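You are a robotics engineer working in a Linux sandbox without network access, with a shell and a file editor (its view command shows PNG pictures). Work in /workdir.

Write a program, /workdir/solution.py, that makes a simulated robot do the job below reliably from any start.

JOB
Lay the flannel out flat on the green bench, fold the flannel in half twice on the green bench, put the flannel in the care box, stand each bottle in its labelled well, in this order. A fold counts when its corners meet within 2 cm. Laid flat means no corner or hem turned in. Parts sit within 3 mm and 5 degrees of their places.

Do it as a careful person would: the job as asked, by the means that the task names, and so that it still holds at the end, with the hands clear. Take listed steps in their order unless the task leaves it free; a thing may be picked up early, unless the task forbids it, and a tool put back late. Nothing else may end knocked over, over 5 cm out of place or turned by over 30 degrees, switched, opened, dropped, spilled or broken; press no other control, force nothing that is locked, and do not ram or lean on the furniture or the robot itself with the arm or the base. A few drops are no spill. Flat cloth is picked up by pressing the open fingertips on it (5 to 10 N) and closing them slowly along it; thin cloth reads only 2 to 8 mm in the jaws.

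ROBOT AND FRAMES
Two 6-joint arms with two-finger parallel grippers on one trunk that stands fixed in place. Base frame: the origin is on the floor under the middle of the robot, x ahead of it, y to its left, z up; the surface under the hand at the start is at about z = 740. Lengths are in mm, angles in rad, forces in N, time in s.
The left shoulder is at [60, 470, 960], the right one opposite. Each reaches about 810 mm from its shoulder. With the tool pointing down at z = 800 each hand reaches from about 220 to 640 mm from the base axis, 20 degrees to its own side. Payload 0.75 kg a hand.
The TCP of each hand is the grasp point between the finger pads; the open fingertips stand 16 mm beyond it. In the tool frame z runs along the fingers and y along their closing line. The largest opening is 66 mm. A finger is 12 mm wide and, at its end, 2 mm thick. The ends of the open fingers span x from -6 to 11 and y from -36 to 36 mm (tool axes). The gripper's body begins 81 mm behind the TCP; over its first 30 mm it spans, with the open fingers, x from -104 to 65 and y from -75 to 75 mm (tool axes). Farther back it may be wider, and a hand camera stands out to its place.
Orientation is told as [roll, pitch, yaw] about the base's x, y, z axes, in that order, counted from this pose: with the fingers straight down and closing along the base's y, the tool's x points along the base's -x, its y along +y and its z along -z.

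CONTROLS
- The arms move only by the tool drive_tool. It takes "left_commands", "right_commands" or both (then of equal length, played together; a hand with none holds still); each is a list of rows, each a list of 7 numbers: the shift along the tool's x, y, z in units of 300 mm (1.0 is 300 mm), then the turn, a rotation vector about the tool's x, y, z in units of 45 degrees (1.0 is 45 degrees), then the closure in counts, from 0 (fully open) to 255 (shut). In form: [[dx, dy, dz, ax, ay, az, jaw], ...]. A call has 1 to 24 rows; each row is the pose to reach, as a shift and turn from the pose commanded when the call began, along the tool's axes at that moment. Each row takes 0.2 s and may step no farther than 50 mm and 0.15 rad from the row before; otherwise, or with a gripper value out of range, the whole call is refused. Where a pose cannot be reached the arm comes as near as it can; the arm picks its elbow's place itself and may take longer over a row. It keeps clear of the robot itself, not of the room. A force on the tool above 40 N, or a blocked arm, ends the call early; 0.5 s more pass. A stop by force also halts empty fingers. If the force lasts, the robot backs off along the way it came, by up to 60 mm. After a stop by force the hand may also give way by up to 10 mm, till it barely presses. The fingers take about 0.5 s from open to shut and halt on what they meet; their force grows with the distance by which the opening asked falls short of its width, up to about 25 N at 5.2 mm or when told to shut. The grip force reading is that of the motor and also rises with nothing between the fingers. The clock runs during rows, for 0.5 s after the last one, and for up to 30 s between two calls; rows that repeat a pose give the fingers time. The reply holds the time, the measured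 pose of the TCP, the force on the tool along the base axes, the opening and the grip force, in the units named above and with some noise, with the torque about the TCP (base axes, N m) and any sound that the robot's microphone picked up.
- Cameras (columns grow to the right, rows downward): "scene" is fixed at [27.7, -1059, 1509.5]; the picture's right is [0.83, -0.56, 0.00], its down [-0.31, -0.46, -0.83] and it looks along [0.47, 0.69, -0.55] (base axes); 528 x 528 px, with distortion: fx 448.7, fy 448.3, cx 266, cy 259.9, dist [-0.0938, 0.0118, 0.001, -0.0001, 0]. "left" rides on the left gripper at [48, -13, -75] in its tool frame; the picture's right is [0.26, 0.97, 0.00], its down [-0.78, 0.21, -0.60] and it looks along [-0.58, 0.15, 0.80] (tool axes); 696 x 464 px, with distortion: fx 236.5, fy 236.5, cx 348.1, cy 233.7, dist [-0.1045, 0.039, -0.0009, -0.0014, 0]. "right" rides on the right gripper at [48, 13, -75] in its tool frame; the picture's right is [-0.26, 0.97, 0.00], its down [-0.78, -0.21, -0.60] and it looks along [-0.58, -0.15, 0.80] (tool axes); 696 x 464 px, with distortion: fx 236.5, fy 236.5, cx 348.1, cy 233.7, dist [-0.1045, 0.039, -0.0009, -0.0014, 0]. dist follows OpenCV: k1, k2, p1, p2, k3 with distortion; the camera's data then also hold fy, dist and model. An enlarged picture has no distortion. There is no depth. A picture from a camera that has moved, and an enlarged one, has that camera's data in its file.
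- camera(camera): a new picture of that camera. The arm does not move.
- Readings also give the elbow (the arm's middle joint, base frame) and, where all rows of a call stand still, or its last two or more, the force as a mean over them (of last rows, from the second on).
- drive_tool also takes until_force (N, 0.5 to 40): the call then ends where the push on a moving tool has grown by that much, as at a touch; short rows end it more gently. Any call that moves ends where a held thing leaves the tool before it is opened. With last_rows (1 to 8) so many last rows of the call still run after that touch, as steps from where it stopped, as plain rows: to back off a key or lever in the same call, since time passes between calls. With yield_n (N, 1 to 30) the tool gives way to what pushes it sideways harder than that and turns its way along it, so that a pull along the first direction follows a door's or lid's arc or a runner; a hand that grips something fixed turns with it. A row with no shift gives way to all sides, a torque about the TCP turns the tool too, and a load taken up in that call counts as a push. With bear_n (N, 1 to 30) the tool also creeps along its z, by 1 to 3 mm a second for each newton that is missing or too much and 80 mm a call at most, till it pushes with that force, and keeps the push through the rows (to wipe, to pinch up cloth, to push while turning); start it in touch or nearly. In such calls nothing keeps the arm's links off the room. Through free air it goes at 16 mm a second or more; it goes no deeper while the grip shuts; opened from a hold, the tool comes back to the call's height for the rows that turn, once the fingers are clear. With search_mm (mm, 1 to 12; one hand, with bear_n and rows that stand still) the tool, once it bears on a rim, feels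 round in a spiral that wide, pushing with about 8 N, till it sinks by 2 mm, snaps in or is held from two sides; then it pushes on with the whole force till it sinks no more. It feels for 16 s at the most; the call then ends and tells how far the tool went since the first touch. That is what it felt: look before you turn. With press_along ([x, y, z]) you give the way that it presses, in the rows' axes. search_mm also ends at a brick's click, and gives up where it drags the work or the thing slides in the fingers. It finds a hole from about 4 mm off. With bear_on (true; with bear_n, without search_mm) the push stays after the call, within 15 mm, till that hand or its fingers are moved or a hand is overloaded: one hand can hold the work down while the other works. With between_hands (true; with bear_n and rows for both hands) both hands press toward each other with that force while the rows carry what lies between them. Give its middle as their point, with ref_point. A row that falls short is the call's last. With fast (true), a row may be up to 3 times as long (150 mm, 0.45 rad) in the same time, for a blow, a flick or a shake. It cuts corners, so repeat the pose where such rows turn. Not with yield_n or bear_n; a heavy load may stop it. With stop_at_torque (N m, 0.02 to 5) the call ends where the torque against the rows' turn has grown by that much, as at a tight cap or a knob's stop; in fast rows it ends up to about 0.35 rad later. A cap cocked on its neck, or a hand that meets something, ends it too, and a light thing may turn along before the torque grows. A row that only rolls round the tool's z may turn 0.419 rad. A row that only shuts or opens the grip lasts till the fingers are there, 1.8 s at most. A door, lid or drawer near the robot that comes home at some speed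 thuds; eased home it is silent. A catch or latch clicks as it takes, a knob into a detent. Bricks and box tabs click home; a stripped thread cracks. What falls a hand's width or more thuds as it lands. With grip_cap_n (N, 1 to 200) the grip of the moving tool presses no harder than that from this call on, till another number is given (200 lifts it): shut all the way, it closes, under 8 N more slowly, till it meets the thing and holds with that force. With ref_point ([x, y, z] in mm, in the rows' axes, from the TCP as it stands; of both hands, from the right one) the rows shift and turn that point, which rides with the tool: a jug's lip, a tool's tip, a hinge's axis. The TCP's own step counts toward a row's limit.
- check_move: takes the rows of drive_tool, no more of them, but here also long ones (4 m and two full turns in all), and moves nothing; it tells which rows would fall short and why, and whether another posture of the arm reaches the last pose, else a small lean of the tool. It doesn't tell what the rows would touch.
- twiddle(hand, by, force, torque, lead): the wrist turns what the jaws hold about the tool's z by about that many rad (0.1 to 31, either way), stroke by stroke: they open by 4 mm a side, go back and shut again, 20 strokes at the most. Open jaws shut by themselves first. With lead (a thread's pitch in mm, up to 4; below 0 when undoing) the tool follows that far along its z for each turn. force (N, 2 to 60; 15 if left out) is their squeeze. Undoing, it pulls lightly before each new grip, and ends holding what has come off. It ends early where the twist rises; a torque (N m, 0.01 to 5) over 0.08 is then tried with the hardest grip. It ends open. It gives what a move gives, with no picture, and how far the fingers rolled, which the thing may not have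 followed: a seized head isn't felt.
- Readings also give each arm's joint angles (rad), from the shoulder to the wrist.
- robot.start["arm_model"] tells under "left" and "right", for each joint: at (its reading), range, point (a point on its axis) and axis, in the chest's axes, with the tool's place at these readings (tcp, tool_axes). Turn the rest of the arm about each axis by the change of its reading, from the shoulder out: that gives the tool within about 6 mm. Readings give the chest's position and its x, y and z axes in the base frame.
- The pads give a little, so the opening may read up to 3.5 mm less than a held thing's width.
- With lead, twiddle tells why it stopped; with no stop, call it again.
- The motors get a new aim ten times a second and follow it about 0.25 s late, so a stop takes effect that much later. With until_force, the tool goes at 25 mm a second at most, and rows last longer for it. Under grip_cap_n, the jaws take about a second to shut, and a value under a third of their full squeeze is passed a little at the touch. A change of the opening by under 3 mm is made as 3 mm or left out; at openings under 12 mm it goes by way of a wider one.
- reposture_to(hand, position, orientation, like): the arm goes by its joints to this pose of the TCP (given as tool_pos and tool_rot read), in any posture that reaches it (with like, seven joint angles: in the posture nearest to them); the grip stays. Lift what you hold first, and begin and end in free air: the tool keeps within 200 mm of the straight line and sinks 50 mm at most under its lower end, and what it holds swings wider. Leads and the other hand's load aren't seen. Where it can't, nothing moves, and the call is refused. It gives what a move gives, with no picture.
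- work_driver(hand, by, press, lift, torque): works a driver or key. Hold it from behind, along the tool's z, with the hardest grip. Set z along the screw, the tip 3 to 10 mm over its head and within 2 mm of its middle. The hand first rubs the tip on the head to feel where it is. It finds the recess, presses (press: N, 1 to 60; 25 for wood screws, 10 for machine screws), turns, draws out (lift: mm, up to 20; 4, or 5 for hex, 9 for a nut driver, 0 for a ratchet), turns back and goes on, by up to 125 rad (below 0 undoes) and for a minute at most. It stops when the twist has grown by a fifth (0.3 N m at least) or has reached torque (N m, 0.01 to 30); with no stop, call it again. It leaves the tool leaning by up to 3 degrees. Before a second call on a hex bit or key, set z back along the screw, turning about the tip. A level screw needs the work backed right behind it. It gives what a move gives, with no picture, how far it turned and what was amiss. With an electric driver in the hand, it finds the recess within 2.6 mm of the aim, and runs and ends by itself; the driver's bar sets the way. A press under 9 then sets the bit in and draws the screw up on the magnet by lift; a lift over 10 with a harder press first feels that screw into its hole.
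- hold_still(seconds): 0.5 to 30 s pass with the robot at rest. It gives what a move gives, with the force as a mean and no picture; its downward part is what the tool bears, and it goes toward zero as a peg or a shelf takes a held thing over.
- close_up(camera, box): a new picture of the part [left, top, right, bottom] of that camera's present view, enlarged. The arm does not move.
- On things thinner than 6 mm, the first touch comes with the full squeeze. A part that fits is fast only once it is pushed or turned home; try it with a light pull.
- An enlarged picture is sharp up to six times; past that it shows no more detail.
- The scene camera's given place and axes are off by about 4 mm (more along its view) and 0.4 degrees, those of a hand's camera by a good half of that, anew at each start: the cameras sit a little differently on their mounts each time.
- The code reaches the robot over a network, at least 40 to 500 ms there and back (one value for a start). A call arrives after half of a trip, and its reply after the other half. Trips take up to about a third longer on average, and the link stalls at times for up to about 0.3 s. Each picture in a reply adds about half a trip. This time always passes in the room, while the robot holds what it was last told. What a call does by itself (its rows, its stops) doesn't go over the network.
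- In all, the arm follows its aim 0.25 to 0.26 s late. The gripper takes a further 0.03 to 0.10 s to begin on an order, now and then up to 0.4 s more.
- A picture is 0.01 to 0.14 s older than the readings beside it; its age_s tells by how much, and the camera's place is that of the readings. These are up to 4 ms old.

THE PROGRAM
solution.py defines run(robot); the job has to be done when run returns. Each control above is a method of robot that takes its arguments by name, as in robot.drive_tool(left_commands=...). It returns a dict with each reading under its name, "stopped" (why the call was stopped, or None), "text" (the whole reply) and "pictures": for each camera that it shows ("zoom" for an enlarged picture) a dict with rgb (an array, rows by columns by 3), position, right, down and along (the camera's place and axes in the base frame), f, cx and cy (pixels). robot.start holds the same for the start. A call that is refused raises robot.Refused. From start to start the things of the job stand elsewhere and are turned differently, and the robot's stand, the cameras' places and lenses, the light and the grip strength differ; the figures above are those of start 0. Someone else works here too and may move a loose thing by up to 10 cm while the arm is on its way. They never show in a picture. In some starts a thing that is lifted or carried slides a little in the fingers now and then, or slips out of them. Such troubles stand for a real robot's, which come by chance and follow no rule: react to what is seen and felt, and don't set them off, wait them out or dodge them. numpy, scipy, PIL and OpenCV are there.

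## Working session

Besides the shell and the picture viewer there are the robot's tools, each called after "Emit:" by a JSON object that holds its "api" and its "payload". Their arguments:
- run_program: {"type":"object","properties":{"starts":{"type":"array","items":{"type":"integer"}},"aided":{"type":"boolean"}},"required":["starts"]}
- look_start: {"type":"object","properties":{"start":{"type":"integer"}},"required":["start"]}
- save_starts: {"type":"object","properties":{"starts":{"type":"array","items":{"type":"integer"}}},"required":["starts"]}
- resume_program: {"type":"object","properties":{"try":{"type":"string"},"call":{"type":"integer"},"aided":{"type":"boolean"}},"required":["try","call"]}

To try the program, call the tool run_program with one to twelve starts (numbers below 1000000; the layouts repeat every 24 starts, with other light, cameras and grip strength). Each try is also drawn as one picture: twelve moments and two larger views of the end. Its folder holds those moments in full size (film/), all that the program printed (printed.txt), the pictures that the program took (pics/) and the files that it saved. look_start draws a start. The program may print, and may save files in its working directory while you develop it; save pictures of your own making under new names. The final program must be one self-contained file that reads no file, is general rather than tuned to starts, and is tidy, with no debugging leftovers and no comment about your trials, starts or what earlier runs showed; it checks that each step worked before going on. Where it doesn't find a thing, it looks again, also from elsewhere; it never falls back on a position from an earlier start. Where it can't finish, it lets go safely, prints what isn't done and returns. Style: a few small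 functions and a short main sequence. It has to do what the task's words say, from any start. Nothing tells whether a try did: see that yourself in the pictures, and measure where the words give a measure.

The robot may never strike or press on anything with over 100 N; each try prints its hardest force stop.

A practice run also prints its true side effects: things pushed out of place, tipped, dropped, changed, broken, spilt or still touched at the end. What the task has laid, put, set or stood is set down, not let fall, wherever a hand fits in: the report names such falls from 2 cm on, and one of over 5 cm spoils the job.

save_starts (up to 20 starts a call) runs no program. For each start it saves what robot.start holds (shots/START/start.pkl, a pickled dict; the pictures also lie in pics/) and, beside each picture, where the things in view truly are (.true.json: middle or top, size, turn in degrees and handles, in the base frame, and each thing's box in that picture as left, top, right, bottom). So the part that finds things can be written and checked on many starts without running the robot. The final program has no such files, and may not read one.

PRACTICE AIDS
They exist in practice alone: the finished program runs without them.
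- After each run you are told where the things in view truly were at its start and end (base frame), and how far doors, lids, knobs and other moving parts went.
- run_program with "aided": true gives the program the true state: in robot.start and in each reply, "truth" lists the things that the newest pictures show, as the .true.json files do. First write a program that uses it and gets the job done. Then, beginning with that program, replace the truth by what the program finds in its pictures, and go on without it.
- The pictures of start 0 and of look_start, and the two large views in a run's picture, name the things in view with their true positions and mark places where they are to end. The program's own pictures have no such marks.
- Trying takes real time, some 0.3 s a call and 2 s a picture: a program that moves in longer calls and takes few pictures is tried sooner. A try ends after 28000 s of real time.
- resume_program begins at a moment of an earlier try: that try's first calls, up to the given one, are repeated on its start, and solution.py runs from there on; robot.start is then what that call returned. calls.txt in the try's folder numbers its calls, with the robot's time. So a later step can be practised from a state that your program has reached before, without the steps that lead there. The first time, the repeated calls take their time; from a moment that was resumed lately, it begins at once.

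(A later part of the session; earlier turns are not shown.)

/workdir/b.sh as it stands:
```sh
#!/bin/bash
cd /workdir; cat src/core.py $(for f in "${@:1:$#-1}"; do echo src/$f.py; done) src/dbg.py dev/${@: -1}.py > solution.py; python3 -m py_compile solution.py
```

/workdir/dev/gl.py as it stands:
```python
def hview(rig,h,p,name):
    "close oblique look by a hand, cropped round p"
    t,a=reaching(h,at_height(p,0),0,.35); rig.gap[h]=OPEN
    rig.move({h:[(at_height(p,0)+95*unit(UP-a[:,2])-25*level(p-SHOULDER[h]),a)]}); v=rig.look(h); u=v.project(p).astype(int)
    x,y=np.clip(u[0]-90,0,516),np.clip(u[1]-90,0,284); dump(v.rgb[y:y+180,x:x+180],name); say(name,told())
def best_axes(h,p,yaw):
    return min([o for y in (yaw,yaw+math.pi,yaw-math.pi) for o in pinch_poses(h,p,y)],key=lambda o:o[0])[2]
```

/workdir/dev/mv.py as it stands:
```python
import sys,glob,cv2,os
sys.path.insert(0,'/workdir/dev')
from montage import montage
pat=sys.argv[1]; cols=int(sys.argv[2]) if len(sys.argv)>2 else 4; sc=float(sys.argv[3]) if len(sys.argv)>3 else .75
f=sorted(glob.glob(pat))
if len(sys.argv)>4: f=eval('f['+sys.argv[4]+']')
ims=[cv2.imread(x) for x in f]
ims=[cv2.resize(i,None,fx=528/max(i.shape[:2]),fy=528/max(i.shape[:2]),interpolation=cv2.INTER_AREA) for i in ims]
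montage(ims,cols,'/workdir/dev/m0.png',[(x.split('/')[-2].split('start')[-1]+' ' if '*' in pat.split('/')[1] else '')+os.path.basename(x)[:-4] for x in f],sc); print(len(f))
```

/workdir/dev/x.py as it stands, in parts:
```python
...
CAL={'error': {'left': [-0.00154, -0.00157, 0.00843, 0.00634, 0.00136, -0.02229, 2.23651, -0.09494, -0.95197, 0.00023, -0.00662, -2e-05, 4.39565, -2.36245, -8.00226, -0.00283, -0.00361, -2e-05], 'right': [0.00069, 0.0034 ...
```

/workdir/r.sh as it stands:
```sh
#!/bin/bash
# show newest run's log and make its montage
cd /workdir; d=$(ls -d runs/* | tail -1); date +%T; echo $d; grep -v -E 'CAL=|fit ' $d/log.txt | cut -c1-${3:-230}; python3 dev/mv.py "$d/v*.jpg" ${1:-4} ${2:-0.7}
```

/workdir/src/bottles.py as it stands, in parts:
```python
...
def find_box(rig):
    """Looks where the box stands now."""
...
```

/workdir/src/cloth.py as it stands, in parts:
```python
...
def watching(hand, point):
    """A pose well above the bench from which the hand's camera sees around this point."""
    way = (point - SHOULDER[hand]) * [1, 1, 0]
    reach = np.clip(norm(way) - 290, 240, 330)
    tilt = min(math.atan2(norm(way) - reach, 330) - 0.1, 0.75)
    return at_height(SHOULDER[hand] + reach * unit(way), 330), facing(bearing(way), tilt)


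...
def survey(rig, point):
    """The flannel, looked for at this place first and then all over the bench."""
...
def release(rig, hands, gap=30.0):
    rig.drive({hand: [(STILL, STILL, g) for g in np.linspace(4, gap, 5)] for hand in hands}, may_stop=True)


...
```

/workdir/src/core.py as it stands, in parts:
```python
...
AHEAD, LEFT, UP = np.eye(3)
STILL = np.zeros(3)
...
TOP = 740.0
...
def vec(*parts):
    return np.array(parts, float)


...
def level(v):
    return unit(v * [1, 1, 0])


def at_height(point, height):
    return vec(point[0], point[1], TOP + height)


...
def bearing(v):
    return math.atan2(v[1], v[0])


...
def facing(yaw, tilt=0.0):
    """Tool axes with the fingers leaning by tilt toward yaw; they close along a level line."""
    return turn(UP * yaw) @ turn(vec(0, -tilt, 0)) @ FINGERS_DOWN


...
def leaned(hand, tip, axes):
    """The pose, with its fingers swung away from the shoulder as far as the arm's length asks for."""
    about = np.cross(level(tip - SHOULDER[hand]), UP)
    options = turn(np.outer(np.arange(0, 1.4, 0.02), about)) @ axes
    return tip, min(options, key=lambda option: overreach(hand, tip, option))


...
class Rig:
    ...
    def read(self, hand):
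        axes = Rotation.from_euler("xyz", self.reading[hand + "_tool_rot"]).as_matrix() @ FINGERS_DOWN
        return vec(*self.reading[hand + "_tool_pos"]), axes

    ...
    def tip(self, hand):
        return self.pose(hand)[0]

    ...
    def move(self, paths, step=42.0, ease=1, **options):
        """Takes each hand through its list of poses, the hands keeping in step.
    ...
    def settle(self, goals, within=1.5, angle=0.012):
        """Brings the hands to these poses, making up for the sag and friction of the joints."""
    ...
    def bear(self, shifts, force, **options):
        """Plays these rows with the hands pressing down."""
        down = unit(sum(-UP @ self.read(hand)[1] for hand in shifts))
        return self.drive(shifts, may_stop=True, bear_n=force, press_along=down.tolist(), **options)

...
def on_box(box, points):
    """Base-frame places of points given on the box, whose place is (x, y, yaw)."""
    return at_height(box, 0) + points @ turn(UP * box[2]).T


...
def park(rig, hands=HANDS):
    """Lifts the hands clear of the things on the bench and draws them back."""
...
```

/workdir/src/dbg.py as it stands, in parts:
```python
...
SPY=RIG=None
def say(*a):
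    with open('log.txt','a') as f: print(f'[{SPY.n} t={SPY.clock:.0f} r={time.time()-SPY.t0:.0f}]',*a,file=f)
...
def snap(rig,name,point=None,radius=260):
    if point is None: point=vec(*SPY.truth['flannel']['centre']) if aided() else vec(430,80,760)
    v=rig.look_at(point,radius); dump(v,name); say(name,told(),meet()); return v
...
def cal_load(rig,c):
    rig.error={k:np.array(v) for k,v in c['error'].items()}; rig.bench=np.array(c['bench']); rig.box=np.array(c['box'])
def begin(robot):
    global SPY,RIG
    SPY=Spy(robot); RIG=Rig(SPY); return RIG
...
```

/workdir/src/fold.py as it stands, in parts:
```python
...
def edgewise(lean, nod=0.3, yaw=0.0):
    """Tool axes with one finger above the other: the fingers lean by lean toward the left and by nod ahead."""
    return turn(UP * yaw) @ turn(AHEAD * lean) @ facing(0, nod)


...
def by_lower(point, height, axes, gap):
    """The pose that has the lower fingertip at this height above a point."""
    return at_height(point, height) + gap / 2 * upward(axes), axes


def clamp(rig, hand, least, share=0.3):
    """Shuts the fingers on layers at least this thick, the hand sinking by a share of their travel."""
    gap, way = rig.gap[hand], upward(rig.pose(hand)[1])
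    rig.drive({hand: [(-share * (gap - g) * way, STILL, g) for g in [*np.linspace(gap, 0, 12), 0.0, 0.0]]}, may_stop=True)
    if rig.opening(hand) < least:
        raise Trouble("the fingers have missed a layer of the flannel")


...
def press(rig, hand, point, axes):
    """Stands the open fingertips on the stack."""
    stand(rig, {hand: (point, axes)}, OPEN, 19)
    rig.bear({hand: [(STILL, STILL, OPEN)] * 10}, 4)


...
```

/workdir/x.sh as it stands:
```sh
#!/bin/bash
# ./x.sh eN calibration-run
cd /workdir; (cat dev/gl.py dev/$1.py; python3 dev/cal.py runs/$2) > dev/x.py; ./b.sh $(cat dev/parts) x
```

Emit:
{"api": "resume_program", "payload": {"try": "047_start3", "call": 168, "aided": true}}

```text
start 3: the program ran to its end; ended at 434 s after 99 calls; force stops 0; side effects: none; picture: runs/062_start3/film.png
truly, at the start (base frame, mm): flannel middle [356.0, 153.0, 766.0], its own corners [[402.0, 135.0, 741.0], [339.0, 62.0, 741.0], [317.0, 112.0, 747.0], [369.0, 300.0, 752.0]], 24% lying open; green bench top [498.0, -180.0, 740.0], turned -90.0 degrees; care box top [368.0, -444.0, 744.0], turned -90.0 degrees; polish bottle middle [718.0, -466.0, 791.0], turned -119.0 degrees; oil bottle middle [625.0, -499.0, 785.0], turned -33.0 degrees; care box middle [368.0, -470.0, 756.0], turned -90.0 degrees
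truly, at the end (base frame, mm): flannel middle [360.0, -443.0, 751.0], its own corners [[285.0, -383.0, 751.0], [283.0, -381.0, 746.0], [285.0, -359.0, 751.0], [284.0, -389.0, 754.0]], 26% lying open; green bench top [498.0, -180.0, 740.0], turned -90.0 degrees; care box top [367.0, -459.0, 744.0], turned -90.0 degrees; polish bottle middle [718.0, -466.0, 791.0], turned -119.0 degrees; oil bottle middle [625.0, -499.0, 785.0], turned -33.0 degrees; blue lead middle [299.0, 550.0, 743.0]; blue plug middle [416.0, 490.0, 747.0], turned -90.0 degrees; blue plug middle [416.0, 610.0, 747.0], turned -90.0 degrees; care box middle [367.0, -485.0, 756.0], turned -90.0 degrees; white plug middle [410.0, 659.0, 746.0], turned -90.0 degrees
```

```bash
cd /workdir; ./r.sh 5 0.6 | sed 's/ t=[0-9]* r=[0-9]*//'
```

```text
18:02:46
runs/062_start3
[5] survey area 92819 sides [314. 293. 314. 293.] miss [2. 4. 2. 5.] bulk [0.0, 0.02, 0.01, 0.0] [[613, 118, 741], [607, -173, 741], [293, -165, 746], [301, 128, 741]] open 1.0 top 749.0
[14] pinch True 44 [('l', [457.0, 111.0], 2.5, 'd', 139), ('r', [454.0, -153.0], 2.4, 'd', 140)]
[23] fold1 [[459, 176, 746], [462, -113, 742], [460, -118, 741], [455, 180, 743]] open 0.48 top 779.0 [5, 6, 289, 293, 294, 298]
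[23] gaps [2.4, 2.4]
[35] clamp right 2.1
[36] clamp [[449, 183, 743], [458, -106, 743], [457, -111, 742], [444, 186, 741]] open 0.44 top 806.0 [5, 6, 289, 292, 294, 297]
[44] WRIST left [0.511, 0.611, 0.0, 2.161, 2.213, 0.735, -1.45] [406.5, 152.6, 782.8]
[45] WRIST left [0.508, 0.611, 0.0, 2.154, 2.192, 0.721, -1.419] [408.1, 153.6, 781.2]
[46] WRIST left [0.475, 0.658, 0.0, 2.152, 2.204, 0.761, -1.477] [411.7, 164.2, 766.9]
[46] clamp left 2.4
[47] clamp [[454, 178, 749], [450, -98, 742], [448, -103, 741], [450, 181, 747]] open 0.43 top 812.0 [5, 5, 276, 279, 281, 284]
[50] end_taken [[455, 178, 750], [449, -99, 743], [447, -103, 741], [451, 181, 749]] open 0.48 top 773.0 [5, 5, 277, 280, 281, 284]
[50] gaps [2.4, 36.1]
[62] fold2 [[446, 72, 746], [450, 70, 742], [448, 68, 741], [449, 78, 749]] open 0.26 top 764.0 [3, 6, 7, 7, 11, 13]
[62] gaps [25.7, 66.0]
[67] survey area 24199 sides [159. 148. 160. 149.] miss [2. 3. 2. 2.] bulk [0.0, 0.01, 0.13, 0.06] [[446, 72, 746], [450, 70, 742], [448, 68, 741], [449, 78, 749]] open 0.26 top 764.0
[75] turned [[340, 224, 746], [336, 225, 742], [338, 228, 741], [337, 218, 749]] open 0.26 top 762.0 [4, 6, 7, 7, 10, 13]
[75] gaps [65.7, 66.0]
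[79] survey area 23947 sides [160. 147. 157. 149.] miss [4. 3. 1. 4.] bulk [0.01, 0.0, 0.03, 0.01] [[340, 224, 746], [336, 225, 742], [338, 228, 741], [337, 218, 749]] open 0.26 top 762.0
[82] box [ 369.2 -443.2] -0.0 [368.0, -444.0, 744.0]
[90] clamp right 4.1
[91] clamp [[341, 222, 746], [337, 224, 742], [338, 227, 741], [338, 216, 749]] open 0.24 top 767.0 [3, 6, 7, 8, 11, 14]
[97] boxed [[285, -383, 751], [283, -381, 746], [285, -359, 751], [284, -389, 754]] open 0.26 top 773.0 [6, 7, 11, 23, 24, 30]
[97] gaps [65.7, 28.4]
[99] end [[285, -383, 751], [283, -381, 746], [285, -359, 751], [284, -389, 754]] open 0.26 top 773.0 [6, 7, 11, 23, 24, 30]
12
```

View /workdir/dev/m0.png

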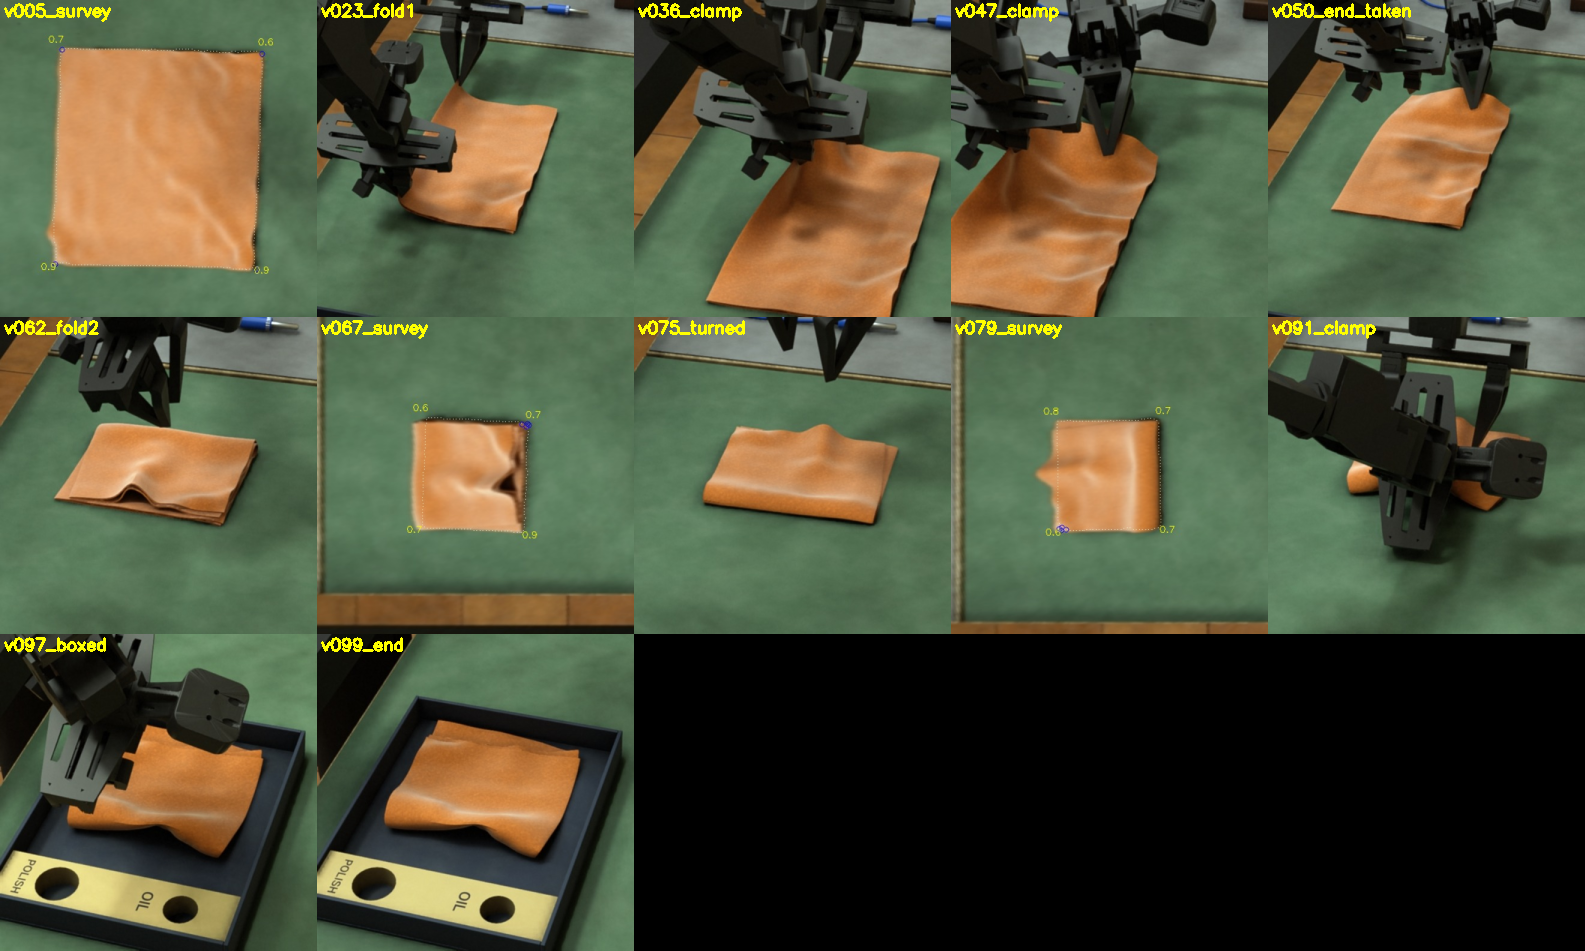

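```bash
cd /workdir; wc -l runs/062_start3/calls.txt; sed -n '246,256p' runs/062_start3/calls.txt | cut -c1-150; cat dev/cal.py; cat > dev/g31.py <<'E'
def run(robot):
    rig=begin(robot); cal_load(rig,CAL)
    stack=survey(rig,vec(430,140,TOP)); find_box(rig)
    corners = stack.corners()
    edge, inward = corners[:2].mean(0), np.cross(UP, level(corners[1] - corners[0]))
    axes, rig.gap["right"] = edgewise(0.95, 0, bearing(inward) - math.pi / 2), 50
    rig.move({"right": [by_lower(edge - 60 * inward, 120, axes, 50), by_lower(edge - 25 * inward, 25, axes, 50)]})
    rig.settle({"right": by_lower(edge - 20 * inward, 8, axes, 50)})
    press(rig, "left", edge + 80 * inward, facing(bearing(-inward), 0.4))
    rig.bear({"right": [(along * inward, STILL, 50) for along in [0] * 8 + [*np.linspace(3, 42, 12)]]}, 2)
    clamp(rig, "right", 2.5)
    rig.move({"left": [(at_height(edge + 120 * inward, 120), rig.pose("left")[1]), watching("left", on_box(rig.box, STILL))]})
    def pose(y, height, lean):
        return leaned("right", on_box(rig.box, vec(0, y, height)), edgewise(lean, 0, rig.box[2]))
    def look(n): snap(rig,n,rig.tip('right')+60*Y,130); say('tip',rig.tip('right'),SPY.truth['care box'].get('top'),rig.reading['right_ft_force'])
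    look('a')
    rig.move({"right": [(at_height(rig.tip("right") - 30 * inward, 35), axes), pose(230, 42, 0.95), pose(150, 62, 0.95)]}, 25, ease=5); look('b')
    for p in [(70,62,.95),(10,55,.9),(-27,45,.85),(-47,24,.8)]:
        rig.move({"right": [pose(*p)]}, 14, ease=3); look('c')
    release(rig, ["right"], 28); look('open')
    rig.move({"right": [pose(-84, 58, 0.8)]},12); look('out')
    rig.move({"right": [pose(-94, 130, 0.4)]}, 12); look('end')
E
./x.sh g31 047_start3
```

```text
267 runs/062_start3/calls.txt
246 388.3 s camera
247 388.5 s close_up
248 391.5 s drive_tool
249 391.6 s camera
250 391.8 s close_up
251 395.9 s drive_tool
252 396.7 s drive_tool
253 399.6 s drive_tool
254 400.4 s drive_tool
255 401.3 s drive_tool
256 403.9 s drive_tool
import sys,re
print([l[l.index('CAL='):] for l in open(sys.argv[1]+'/log.txt') if 'CAL=' in l][0])
```

Emit:
{"api": "resume_program", "payload": {"try": "062_start3", "call": 247, "aided": true}}

```text
start 3: the program ran to its end; ended at 438 s after 35 calls; force stops 0; side effects: none; picture: runs/063_start3/film.png
truly, at the start (base frame, mm): flannel middle [356.0, 153.0, 766.0], its own corners [[402.0, 135.0, 741.0], [339.0, 62.0, 741.0], [317.0, 112.0, 747.0], [369.0, 300.0, 752.0]], 24% lying open; green bench top [498.0, -180.0, 740.0], turned -90.0 degrees; care box top [368.0, -444.0, 744.0], turned -90.0 degrees; polish bottle middle [718.0, -466.0, 791.0], turned -119.0 degrees; oil bottle middle [625.0, -499.0, 785.0], turned -33.0 degrees; care box middle [368.0, -470.0, 756.0], turned -90.0 degrees
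truly, at the end (base frame, mm): flannel middle [358.0, -445.0, 750.0], its own corners [[286.0, -381.0, 751.0], [284.0, -380.0, 747.0], [286.0, -359.0, 750.0], [284.0, -387.0, 753.0]], 26% lying open; green bench top [498.0, -180.0, 740.0], turned -90.0 degrees; care box top [367.0, -456.0, 744.0], turned -90.0 degrees; polish bottle middle [718.0, -466.0, 791.0], turned -119.0 degrees; oil bottle middle [625.0, -499.0, 785.0], turned -33.0 degrees; care box middle [367.0, -482.0, 756.0], turned -90.0 degrees
```

```bash
cd /workdir; ./r.sh 5 0.6 | sed 's/ t=[0-9]* r=[0-9]*//'
```

```text
18:10:22
runs/063_start3
[5] survey area 23872 sides [160. 147. 157. 149.] miss [5. 3. 1. 3.] bulk [0.01, 0.0, 0.04, 0.02] [[340, 224, 746], [336, 225, 742], [338, 228, 741], [337, 218, 749]] open 0.26 top 762.0
[8] box [ 369.1 -443.1] -0.0 [368.0, -444.0, 744.0]
[16] clamp right 4.2
[17] clamp [[341, 222, 746], [337, 224, 742], [338, 227, 741], [338, 216, 749]] open 0.24 top 768.0 [3, 6, 7, 8, 11, 14]
[19] a [[339, 222, 746], [335, 224, 742], [337, 227, 741], [336, 216, 749]] open 0.24 top 767.0 [4, 6, 7, 7, 11, 14]
[19] tip [419.4 114.1 753.6] [368.0, -444.0, 744.0] [1.2, 1.6, 2.8]
[21] b [[286, -199, 745], [284, -197, 741], [287, -186, 741], [283, -206, 748]] open 0.23 top 808.0 [5, 8, 11, 11, 14, 22]
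[21] tip [ 367.9 -291.8  795.4] [367.0, -456.0, 744.0] [7.5, 0.1, -8.5]
[23] c [[282, -280, 744], [279, -277, 742], [284, -263, 742], [278, -286, 746]] open 0.22 top 815.0 [5, 7, 10, 15, 17, 24]
[23] tip [ 363.9 -371.5  801.8] [367.0, -456.0, 744.0] [-2.8, 1.8, -5.5]
[25] c [[289, -328, 770], [289, -329, 761], [287, -315, 746], [286, -335, 776]] open 0.23 top 814.0 [9, 10, 16, 21, 27, 36]
[25] tip [ 372.3 -433.2  800.4] [367.0, -456.0, 744.0] [-5.1, 3.2, 2.6]
[27] c [[286, -370, 750], [284, -368, 748], [285, -352, 757], [284, -376, 753]] open 0.24 top 800.0 [3, 7, 9, 18, 19, 24]
[27] tip [ 369.8 -468.9  785.1] [367.0, -456.0, 744.0] [-5.9, 2.2, 3.8]
[29] c [[286, -382, 751], [284, -380, 747], [286, -360, 750], [284, -388, 753]] open 0.26 top 782.0 [5, 7, 10, 20, 22, 28]
[29] tip [ 368.5 -490.2  766. ] [367.0, -456.0, 744.0] [-5.4, 3.5, 4.7]
[31] open [[286, -381, 751], [284, -380, 747], [286, -359, 750], [284, -387, 753]] open 0.26 top 771.0 [5, 7, 9, 21, 22, 28]
[31] tip [ 368.8 -490.3  766. ] [367.0, -456.0, 744.0] [-1.1, 0.7, 0.6]
[33] out [[286, -381, 751], [284, -380, 747], [286, -359, 750], [284, -387, 753]] open 0.26 top 770.0 [5, 7, 9, 21, 22, 28]
[33] tip [ 366.7 -525.2  789.3] [367.0, -456.0, 744.0] [-1.3, 1.3, -7.1]
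[35] end [[286, -381, 751], [284, -380, 747], [286, -359, 750], [284, -387, 753]] open 0.26 top 770.0 [5, 7, 9, 21, 22, 28]
[35] tip [ 370.8 -540.6  871.5] [367.0, -456.0, 744.0] [6.9, -2.3, -4.7]
11
```

View /workdir/dev/m0.png

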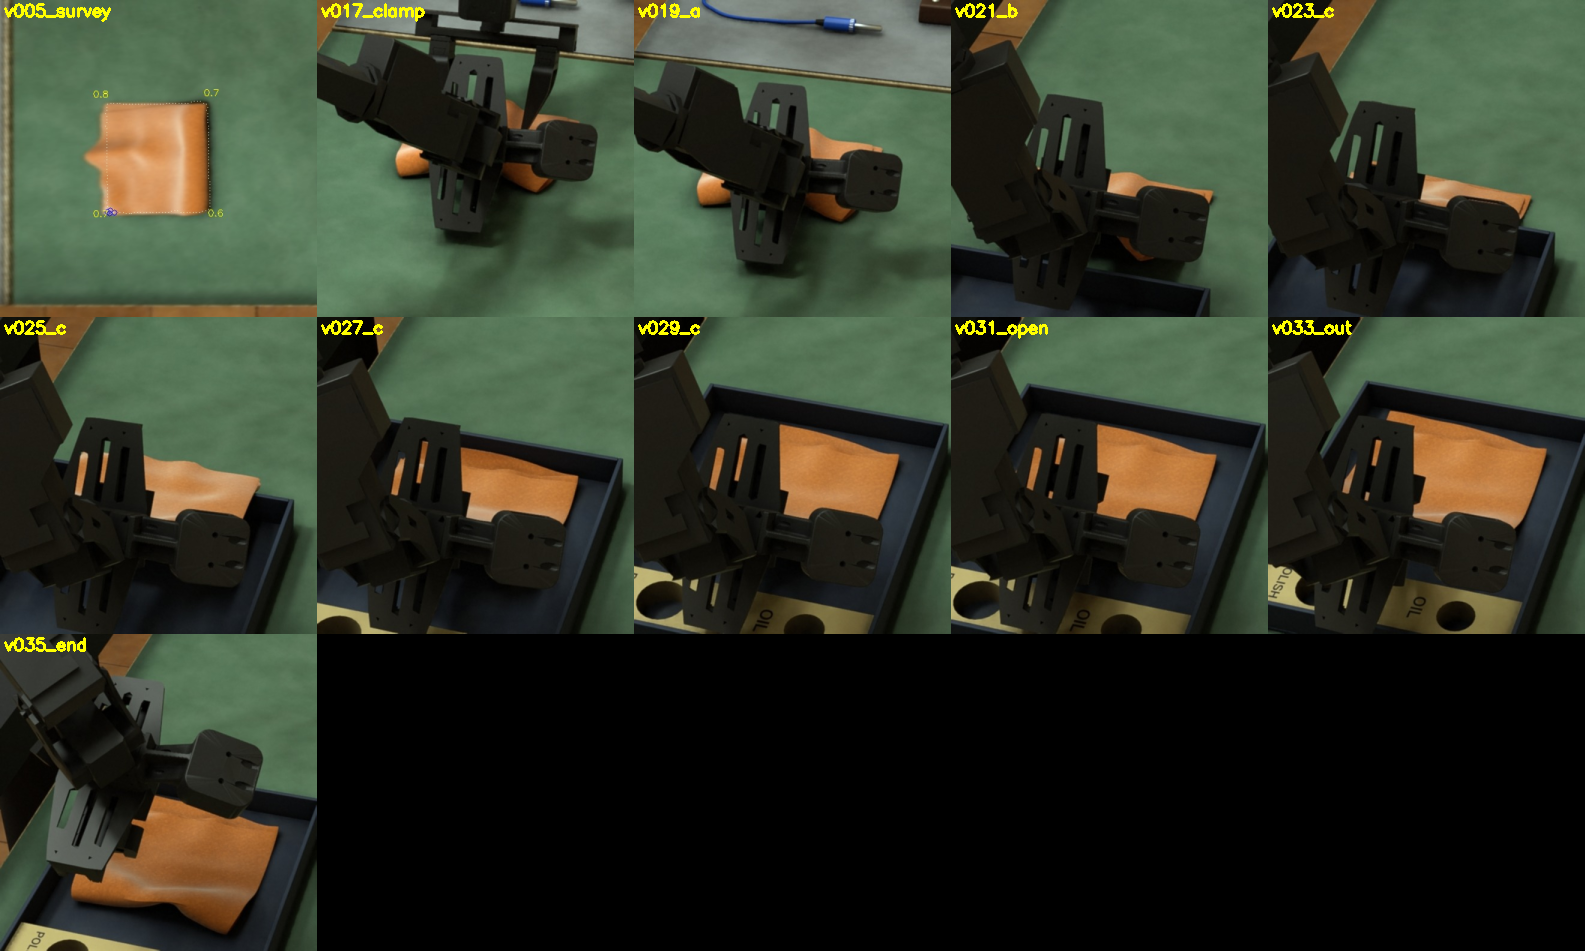

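```bash
cd /workdir; ls dev/e*.py | sort -V | tr '\n' ' '; for f in e27 e30 e33; do echo "### $f"; cut -c1-250 dev/$f.py 2>/dev/null | head -24; done; for r in 038 039 041 042 043; do d=$(ls -d runs/${r}_* | head -1); echo "== $d"; grep -v -E "CAL=|WRIST" $d/log.txt | sed 's/ t=[0-9]* r=[0-9]*//' | grep -E "corner dist|pinch|shut|^\[[0-9]*\] \[" | cut -c1-130 | tail -9; done
```

```text
dev/e1.py dev/e2.py dev/e3.py dev/e4.py dev/e5.py dev/e6.py dev/e7.py dev/e8.py dev/e9.py dev/e10.py dev/e11.py dev/e12.py dev/e13.py dev/e14.py dev/e15.py dev/e16.py dev/e17.py dev/e18.py dev/e19.py dev/e20.py dev/e21.py dev/e22.py dev/e23.py dev/e24.py dev/e25.py dev/e26.py dev/e27.py dev/e28.py dev/e29.py dev/e30.py dev/e31.py dev/e32.py dev/ears.py ### e27
def run(robot):
    rig=begin(robot); cal_load(rig,CAL); h='left'; rig.gap[h]=0; t=rig.tip(h)
    def at(y,z,l): return leaned(h,at_height(vec(t[0]+3,y,0),z),hemax(0,l))
    rig.move({h:[at(325,62,-.5),at(290,72,0)]},14,ease=3); snap(rig,'top',None,170)
    rig.move({h:[at(250,55,.3),at(215,36,.35)]},14,ease=3); snap(rig,'over',None,150); meet()
    rig.move({h:[at(150,30,.35)]},14,ease=3); snap(rig,'near',None,130); meet()
    rig.move({h:[at(100,28,.4)]},14,ease=3)
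    rig.settle({h:at(97,24,.45)},2,.1); snap(rig,'end',None,130); meet(); state(rig,h,'end')
    opening(rig,[h],26); snap(rig,'open',None,130); meet()
    rig.move({h:[at(55,45,.45),at(45,120,.4)]},12); park(rig); snap(rig,'fold2',None,130); meet()
### e30
def run(robot):
    rig=begin(robot); cal_load(rig,CAL); B=.3
    c=quad(survey(rig,vec(380,120,740))); say(c[:,:2].tolist()); meet()
    k=c[3]; a=unit(c[2]-c[3]); b=unit(c[0]-c[3]); psi=bearing(-b)
    def ax(psi,lean): return turn(UP*psi)@hemax(0,lean,B)
    p=k+36*a+8*b; L=facing(bearing(a)-math.pi/2,.45)
    A=ax(psi,-.9); n=A[:,1]*np.sign(A[2,1])
    def by_lower(i,z,gap=60): return at_height(k+72*b+i*a,z)+gap/2*n,A
    rig.gap['right']=60
    rig.move({'left':[(at_height(p,120),L)],'right':[by_lower(-30,110)]})
    pinchm(rig,{'left':(p,L)},36); snap(rig,'pinched',None,130); meet()
    rig.move({'left':[(at_height(p+6*(a+b),70),L)]},12); snap(rig,'lifted',None,130); meet()
    rig.move({'right':[by_lower(-25,14)]},20); rig.settle({'right':by_lower(-20,6)}); dump(rig.look('right'),'rcam')
    rig.move({'right':[by_lower(26,6)]},10); rig.settle({'right':by_lower(26,6)}); dump(rig.look('right'),'rcam'); snap(rig,'under',None,130)
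    gs=list(np.linspace(60,0,12))+[0,0]
    rig.drive({'right':[(-n*(60-x)*.2,Z0,x) for x in gs]},may_stop=True); say(gaps(rig)); dump(rig.look('right'),'rcam'); meet()
    rig.move({'left':[(at_height(p,35),L)]},12); opening(rig,['left'],30); rig.move({'left':[(at_height(p+40*Y,120),L),watching('left',vec(380,0,740))]}); snap(rig,'alone',None,130); meet()
    t=rig.tip('right'); h='right'
    rig.move({h:[leaned(h,at_height(t+25*a,80),ax(psi,-.55)),leaned(h,at_height(t+80*a,175),ax(psi,0))]},18,ease=5); snap(rig,'hang',at_height(t+80*a,90),130); meet()
    box=rig.box; psi=box[2]
    def at(y,z,lean): return leaned(h,on_box(box,vec(0,y,z)),ax(psi,lean))
    rig.move({h:[at(200,175,0),at(160,150,.2)]},25,ease=5); snap(rig,'before',on_box(box,vec(0,120,60)),170); meet(); dump(rig.look('left'),'lcam')
    rig.move({h:[at(70,140,.45),at(10,100,.65)]},15,ease=5); snap(rig,'over',on_box(box,vec(0,40,40)),170); meet()
    rig.move({h:[at(-35,55,.75),at(-50,24,.8)]},12,ease=5); snap(rig,'down',on_box(box,vec(0,0,20)),150); meet()
### e33
== runs/038_start2
[5] corner distances [  1.  16. 282. 283. 293. 294.]
[6] [2.4, 2.1]
[8] corner distances [  1.  19. 276. 277. 291. 292.]
[12] corner distances [  2.  10. 304. 305. 311. 313.]
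[16] corner distances [ 2. 17. 44. 46. 56. 58.]
[22] corner distances [ 2.  7. 31. 32. 37. 38.]
[24] corner distances [ 2.  7. 26. 27. 27. 28.]
[27] corner distances [ 2.  6. 15. 18. 19. 21.]
== runs/039_start2
[5] corner distances [  2.  26. 138. 138. 149. 149.]
[7] corner distances [  2.  31.  93.  93. 120. 120.]
[10] corner distances [ 2. 38. 51. 52. 89. 89.]
[12] corner distances [ 2. 33. 34. 55. 89. 89.]
[15] corner distances [ 3. 32. 33. 56. 89. 89.]
== runs/041_start2
[30] [2.4, 2.1]
[31] corner distances [ 1.  9. 10. 17. 18. 18.]
[35] corner distances [ 1.  9. 10. 17. 17. 17.]
[37] corner distances [ 2. 15. 68. 68. 79. 79.]
[39] corner distances [  7.  21. 161. 165. 176. 181.]
[42] corner distances [  3.  23. 211. 213. 218. 220.]
[44] corner distances [  2.  22. 191. 193. 203. 204.]
[48] corner distances [  3.  21. 192. 194. 204. 205.]
[48] [ 363.3 -394.4   -0. ]
== runs/042_start2
[5] [[306.25146484375, 50.968727111816406], [451.74737548828125, 44.92317199707031], [461.8568115234375, 198.7161865234375], [311.
[5] corner distances [ 2.  6. 11. 12. 12. 13.]
[9] corner distances [ 3.  5. 14. 15. 15. 17.]
[11] corner distances [ 4.  6. 10. 10. 10. 12.]
[13] corner distances [ 3.  7.  8.  9.  9. 10.]
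[13] [0.778, 0.805, 0.0, 1.354, -0.068, 0.974, -1.606]
[15] corner distances [ 4.  7.  8.  9. 10. 10.]
[20] [[349.80462646484375, 53.35432434082031], [499.368896484375, 50.80979537963867], [503.3204345703125, 200.29248046875], [355.5
[20] corner distances [ 4.  7.  8.  9. 10. 10.]
== runs/043_start2
[19] [65.7, 3.9]
[21] shut [[363, 199, 750], [366, 204, 748], [366, 200, 741], [364, 197, 741]] open 0.25 top 771.0
[21] corner distances [ 4.  6.  8.  9. 10. 10.]
[21] shut right tip [426.5  81.  754.3] tilt 55 gap 3.9 F [2.6, 1.3, 2.1]
[24] corner distances [2. 7. 8. 9. 9. 9.]
[26] corner distances [3. 3. 4. 5. 7. 7.]
[28] corner distances [ 1.  6.  6.  7. 10. 10.]
[32] corner distances [ 1.  6.  6.  7. 10. 10.]
[32] [ 363.3 -394.4   -0. ]
```

```bash
cd /workdir; python3 - <<'E'
s=open('dev/g31.py').read()
a=s.index("    look('a')")
open('dev/g32.py','w').write(s[:a]+'''    look('a'); t=rig.tip('right'); yaw=bearing(inward)-math.pi/2
    rig.move({'right':[leaned('right',at_height(t+a*inward,z),edgewise(l,0,yaw)) for a,z,l in ((5,50,.85),(35,105,.55),(60,150,.3))]},16,ease=5); look('up')
    rig.move({'right':[pose(200,175,.15),pose(70,175,.1)]},25,ease=5); look('b')
    for p in [(62,125,.2),(25,95,.5),(-15,60,.7),(-40,24,.8)]:
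        rig.move({"right": [pose(*p)]}, 14, ease=3); look('c')
    release(rig, ["right"], 28); look('open')
    rig.move({"right": [pose(-80, 58, 0.8),pose(-94, 130, 0.4)]}, 12); park(rig); look('end'); snap(rig,'end',None,130)
''')
E
./x.sh g32 047_start3
```

```text
(no output)
```

Emit:
{"api": "resume_program", "payload": {"try": "062_start3", "call": 247, "aided": true}}

```text
start 3: the program ran to its end; ended at 451 s after 37 calls; force stops 0; side effects: none; picture: runs/064_start3/film.png
truly, at the start (base frame, mm): flannel middle [356.0, 153.0, 766.0], its own corners [[402.0, 135.0, 741.0], [339.0, 62.0, 741.0], [317.0, 112.0, 747.0], [369.0, 300.0, 752.0]], 24% lying open; green bench top [498.0, -180.0, 740.0], turned -90.0 degrees; care box top [368.0, -444.0, 744.0], turned -90.0 degrees; polish bottle middle [718.0, -466.0, 791.0], turned -119.0 degrees; oil bottle middle [625.0, -499.0, 785.0], turned -33.0 degrees; care box middle [368.0, -470.0, 756.0], turned -90.0 degrees
truly, at the end (base frame, mm): flannel middle [361.0, -440.0, 757.0], its own corners [[289.0, -381.0, 745.0], [308.0, -406.0, 745.0], [307.0, -411.0, 745.0], [290.0, -384.0, 751.0]], 23% lying open; green bench top [498.0, -180.0, 740.0], turned -90.0 degrees; care box top [368.0, -444.0, 744.0], turned -90.0 degrees; polish bottle middle [718.0, -466.0, 791.0], turned -119.0 degrees; oil bottle middle [625.0, -499.0, 785.0], turned -33.0 degrees; blue lead middle [299.0, 550.0, 743.0]; blue plug middle [416.0, 490.0, 747.0], turned -90.0 degrees; care box middle [368.0, -470.0, 756.0], turned -90.0 degrees; blue plug middle [416.0, 610.0, 747.0], turned -90.0 degrees; white plug middle [410.0, 659.0, 746.0], turned -90.0 degrees
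```

```bash
cd /workdir; ./r.sh 5 0.6 | sed 's/ t=[0-9]* r=[0-9]*//' | tail -n +7
```

```text
[18] a [[340, 221, 746], [336, 223, 742], [338, 226, 741], [337, 215, 748]] open 0.24 top 768.0 [4, 6, 7, 7, 10, 13]
[18] tip [419.3 114.1 753.9] [368.0, -444.0, 744.0] [1.1, 0.9, 3.3]
[20] up [[371, 213, 745], [368, 213, 743], [356, 221, 741], [369, 210, 748]] open 0.15 top 873.0 [4, 5, 6, 15, 17, 18]
[20] tip [415.6 165.5 855.7] [368.0, -444.0, 744.0] [2.5, 2.6, -6.7]
[23] b [[302, -369, 808], [310, -388, 808], [310, -402, 787], [302, -369, 816]] open 0.1 top 950.0 [8, 21, 22, 25, 40, 45]
[23] tip [ 371.2 -366.2  926.3] [368.0, -444.0, 744.0] [8.6, 2.8, -1.6]
[25] c [[302, -383, 754], [314, -402, 752], [309, -416, 745], [301, -383, 762]] open 0.1 top 895.0 [8, 16, 23, 25, 35, 38]
[25] tip [ 368.9 -381.6  871.6] [368.0, -444.0, 744.0] [1.5, 1.0, 4.3]
[27] c [[294, -381, 745], [306, -404, 748], [309, -416, 745], [296, -368, 746]] open 0.16 top 855.0 [13, 13, 26, 37, 38, 50]
[27] tip [ 371.2 -418.8  833.9] [368.0, -444.0, 744.0] [0.5, 1.3, 2.9]
[29] c [[292, -379, 745], [308, -406, 745], [307, -415, 745], [291, -360, 750]] open 0.21 top 817.0 [9, 20, 31, 39, 49, 57]
[29] tip [ 362.6 -456.   797.9] [368.0, -444.0, 744.0] [-6.3, 3.1, 2.8]
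[31] c [[291, -383, 745], [308, -406, 745], [307, -411, 745], [292, -385, 751]] open 0.23 top 783.0 [5, 6, 27, 29, 31, 32]
[31] tip [ 370.4 -482.9  764.4] [368.0, -444.0, 744.0] [-6.2, 4.2, 3.7]
[33] open [[289, -381, 745], [308, -406, 745], [307, -411, 745], [290, -384, 751]] open 0.23 top 781.0 [5, 7, 29, 31, 32, 35]
[33] tip [ 370.5 -483.2  764.4] [368.0, -444.0, 744.0] [0.5, -0.6, -1.5]
[36] end [[289, -381, 745], [308, -406, 745], [307, -411, 745], [290, -384, 751]] open 0.23 top 781.0 [5, 7, 29, 31, 32, 35]
[36] tip [ 275.8 -348.8 1014.8] [368.0, -444.0, 744.0] [1.3, 1.3, -5.7]
[37] end [[289, -381, 745], [308, -406, 745], [307, -411, 745], [290, -384, 751]] open 0.23 top 781.0 [5, 7, 29, 31, 32, 35]
12
```

View /workdir/dev/m0.png

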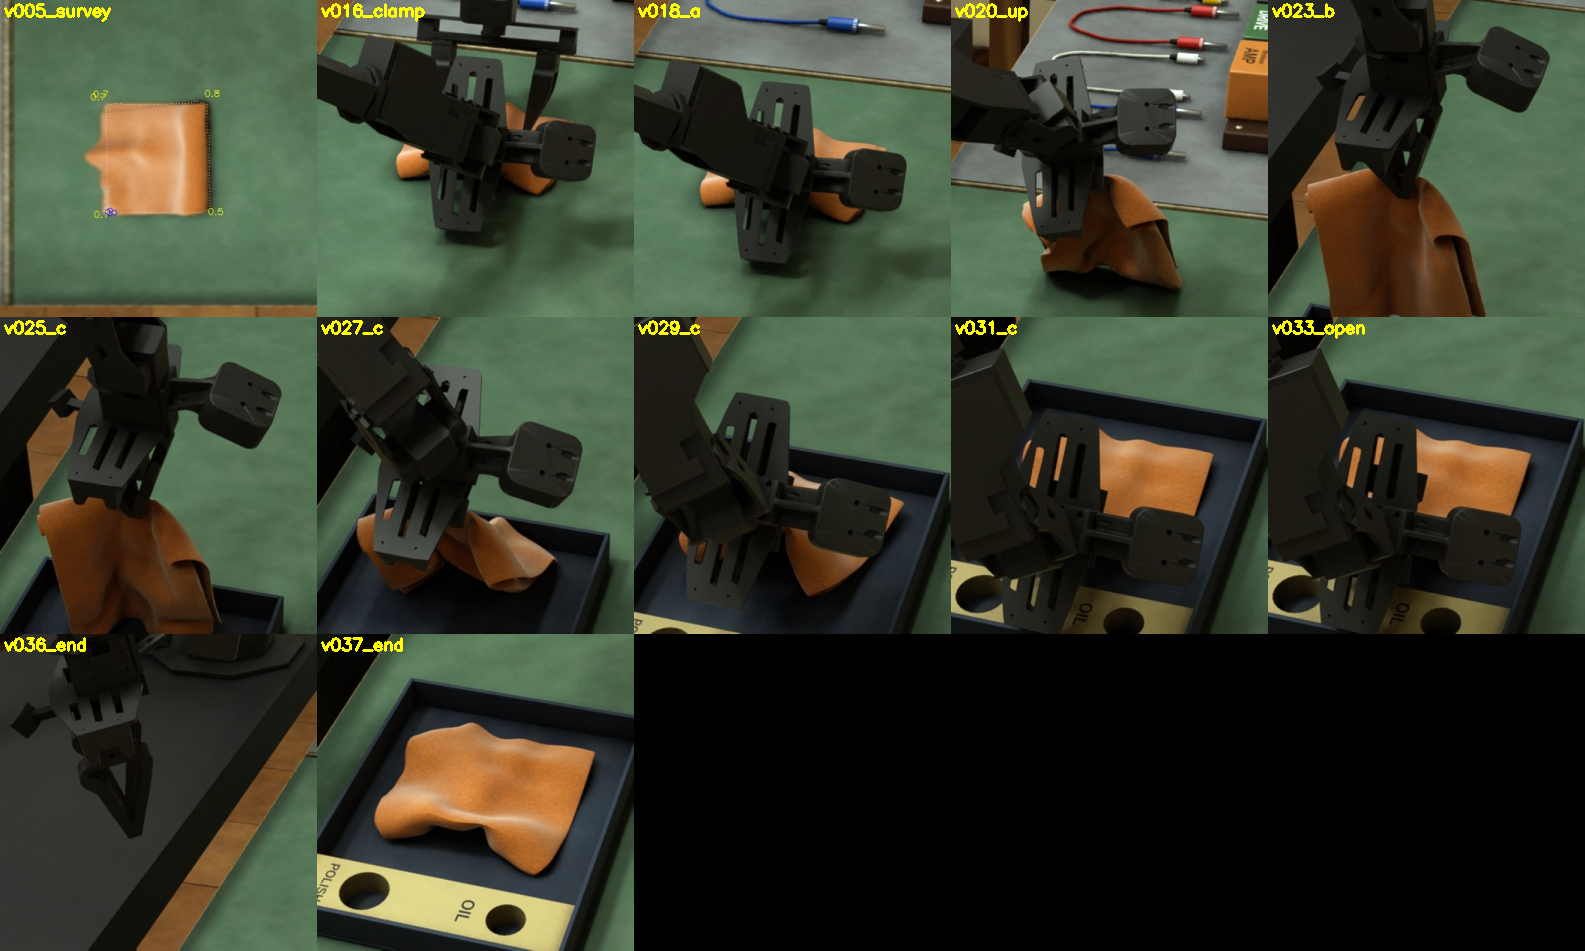

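```bash
cd /workdir; python3 - <<'E'
s=open('dev/g31.py').read()
a=s.index("    look('a')")
s=s[:a].replace("edge, inward = corners[:2].mean(0),","edge, inward = corners[0]+50*level(corners[1]-corners[0]),").replace("vec(0, y, height)","vec(-25, y, height)").replace("np.linspace(3, 42, 12)","np.linspace(3, 40, 12)")
open('dev/g33.py','w').write(s+'''    look('a'); t=rig.tip('right'); yaw=bearing(inward)-math.pi/2
    rig.move({'right':[(at_height(t-30*inward,28),edgewise(.78,0,yaw)),pose(215,32,.75)]},20,ease=5); look('b')
    for p in [(155,62,.9),(70,62,.95),(10,55,.9),(-27,45,.85),(-47,24,.8)]:
        rig.move({"right": [pose(*p)]}, 14, ease=3); look('c')
    release(rig, ["right"], 28)
    rig.move({"right": [pose(-80, 58, 0.8),pose(-94, 130, 0.4)]}, 12); park(rig); snap(rig,'end',None,130)
''')
E
./x.sh g33 047_start3
```

```text
(no output)
```

Emit:
{"api": "resume_program", "payload": {"try": "062_start3", "call": 247, "aided": true}}

```text
start 3: the program ran to its end; ended at 450 s after 38 calls; force stops 0; side effects: none; picture: runs/065_start3/film.png
truly, at the start (base frame, mm): flannel middle [356.0, 153.0, 766.0], its own corners [[402.0, 135.0, 741.0], [339.0, 62.0, 741.0], [317.0, 112.0, 747.0], [369.0, 300.0, 752.0]], 24% lying open; green bench top [498.0, -180.0, 740.0], turned -90.0 degrees; care box top [368.0, -444.0, 744.0], turned -90.0 degrees; polish bottle middle [718.0, -466.0, 791.0], turned -119.0 degrees; oil bottle middle [625.0, -499.0, 785.0], turned -33.0 degrees; care box middle [368.0, -470.0, 756.0], turned -90.0 degrees
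truly, at the end (base frame, mm): flannel middle [359.0, -438.0, 750.0], its own corners [[281.0, -386.0, 751.0], [277.0, -383.0, 746.0], [277.0, -356.0, 751.0], [281.0, -391.0, 754.0]], 27% lying open; green bench top [498.0, -180.0, 740.0], turned -90.0 degrees; care box top [368.0, -444.0, 744.0], turned -90.0 degrees; polish bottle middle [718.0, -466.0, 791.0], turned -119.0 degrees; oil bottle middle [625.0, -499.0, 785.0], turned -33.0 degrees; blue lead middle [299.0, 550.0, 743.0]; blue plug middle [416.0, 490.0, 747.0], turned -90.0 degrees; care box middle [368.0, -470.0, 756.0], turned -90.0 degrees; blue plug middle [416.0, 610.0, 747.0], turned -90.0 degrees; white plug middle [410.0, 659.0, 746.0], turned -90.0 degrees
```

```bash
cd /workdir; ./r.sh 5 0.5 | sed 's/ t=[0-9]* r=[0-9]*//' | tail -n +5
```

```text
[19] clamp right 3.9
[20] clamp [[340, 222, 747], [336, 224, 742], [337, 227, 741], [337, 216, 749]] open 0.24 top 774.0 [3, 7, 7, 8, 11, 14]
[22] a [[340, 222, 746], [336, 224, 742], [338, 227, 741], [337, 216, 749]] open 0.24 top 774.0 [4, 6, 7, 7, 11, 14]
[22] tip [391.  111.3 754.2] [368.0, -444.0, 744.0] [3.1, 2.6, 3.2]
[24] b [[289, -122, 746], [286, -117, 742], [291, -104, 743], [287, -129, 749]] open 0.24 top 783.0 [7, 8, 14, 14, 18, 26]
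[24] tip [ 342.2 -228.4  765.4] [368.0, -444.0, 744.0] [6.3, 2.5, -8.7]
[26] c [[288, -196, 745], [285, -192, 742], [291, -173, 743], [286, -202, 748]] open 0.23 top 818.0 [6, 7, 12, 20, 23, 30]
[26] tip [ 344.  -287.9  801.5] [368.0, -444.0, 744.0] [6.4, 1.8, -8.2]
[28] c [[281, -286, 745], [277, -283, 742], [277, -258, 744], [279, -293, 747]] open 0.23 top 824.0 [6, 8, 11, 25, 28, 35]
[28] tip [ 343.4 -372.2  807. ] [368.0, -444.0, 744.0] [-5.6, 2.7, 3.0]
[30] c [[278, -337, 780], [275, -333, 776], [273, -316, 751], [277, -344, 780]] open 0.24 top 812.0 [6, 7, 12, 30, 36, 41]
[30] tip [ 344.5 -432.3  794.7] [368.0, -444.0, 744.0] [-4.7, 3.1, 3.1]
[32] c [[282, -373, 751], [278, -370, 747], [277, -344, 753], [281, -378, 753]] open 0.25 top 804.0 [5, 6, 10, 27, 29, 34]
[32] tip [ 344.2 -469.3  786. ] [368.0, -444.0, 744.0] [-5.8, 4.4, 3.8]
[34] c [[281, -386, 751], [278, -384, 747], [277, -356, 751], [281, -392, 753]] open 0.26 top 782.0 [5, 6, 10, 28, 30, 36]
[34] tip [ 344.1 -489.6  765.1] [368.0, -444.0, 744.0] [-6.2, 4.8, 5.1]
[38] end [[281, -386, 751], [277, -383, 746], [277, -356, 751], [281, -391, 754]] open 0.27 top 767.0 [6, 7, 12, 27, 30, 35]
10
```

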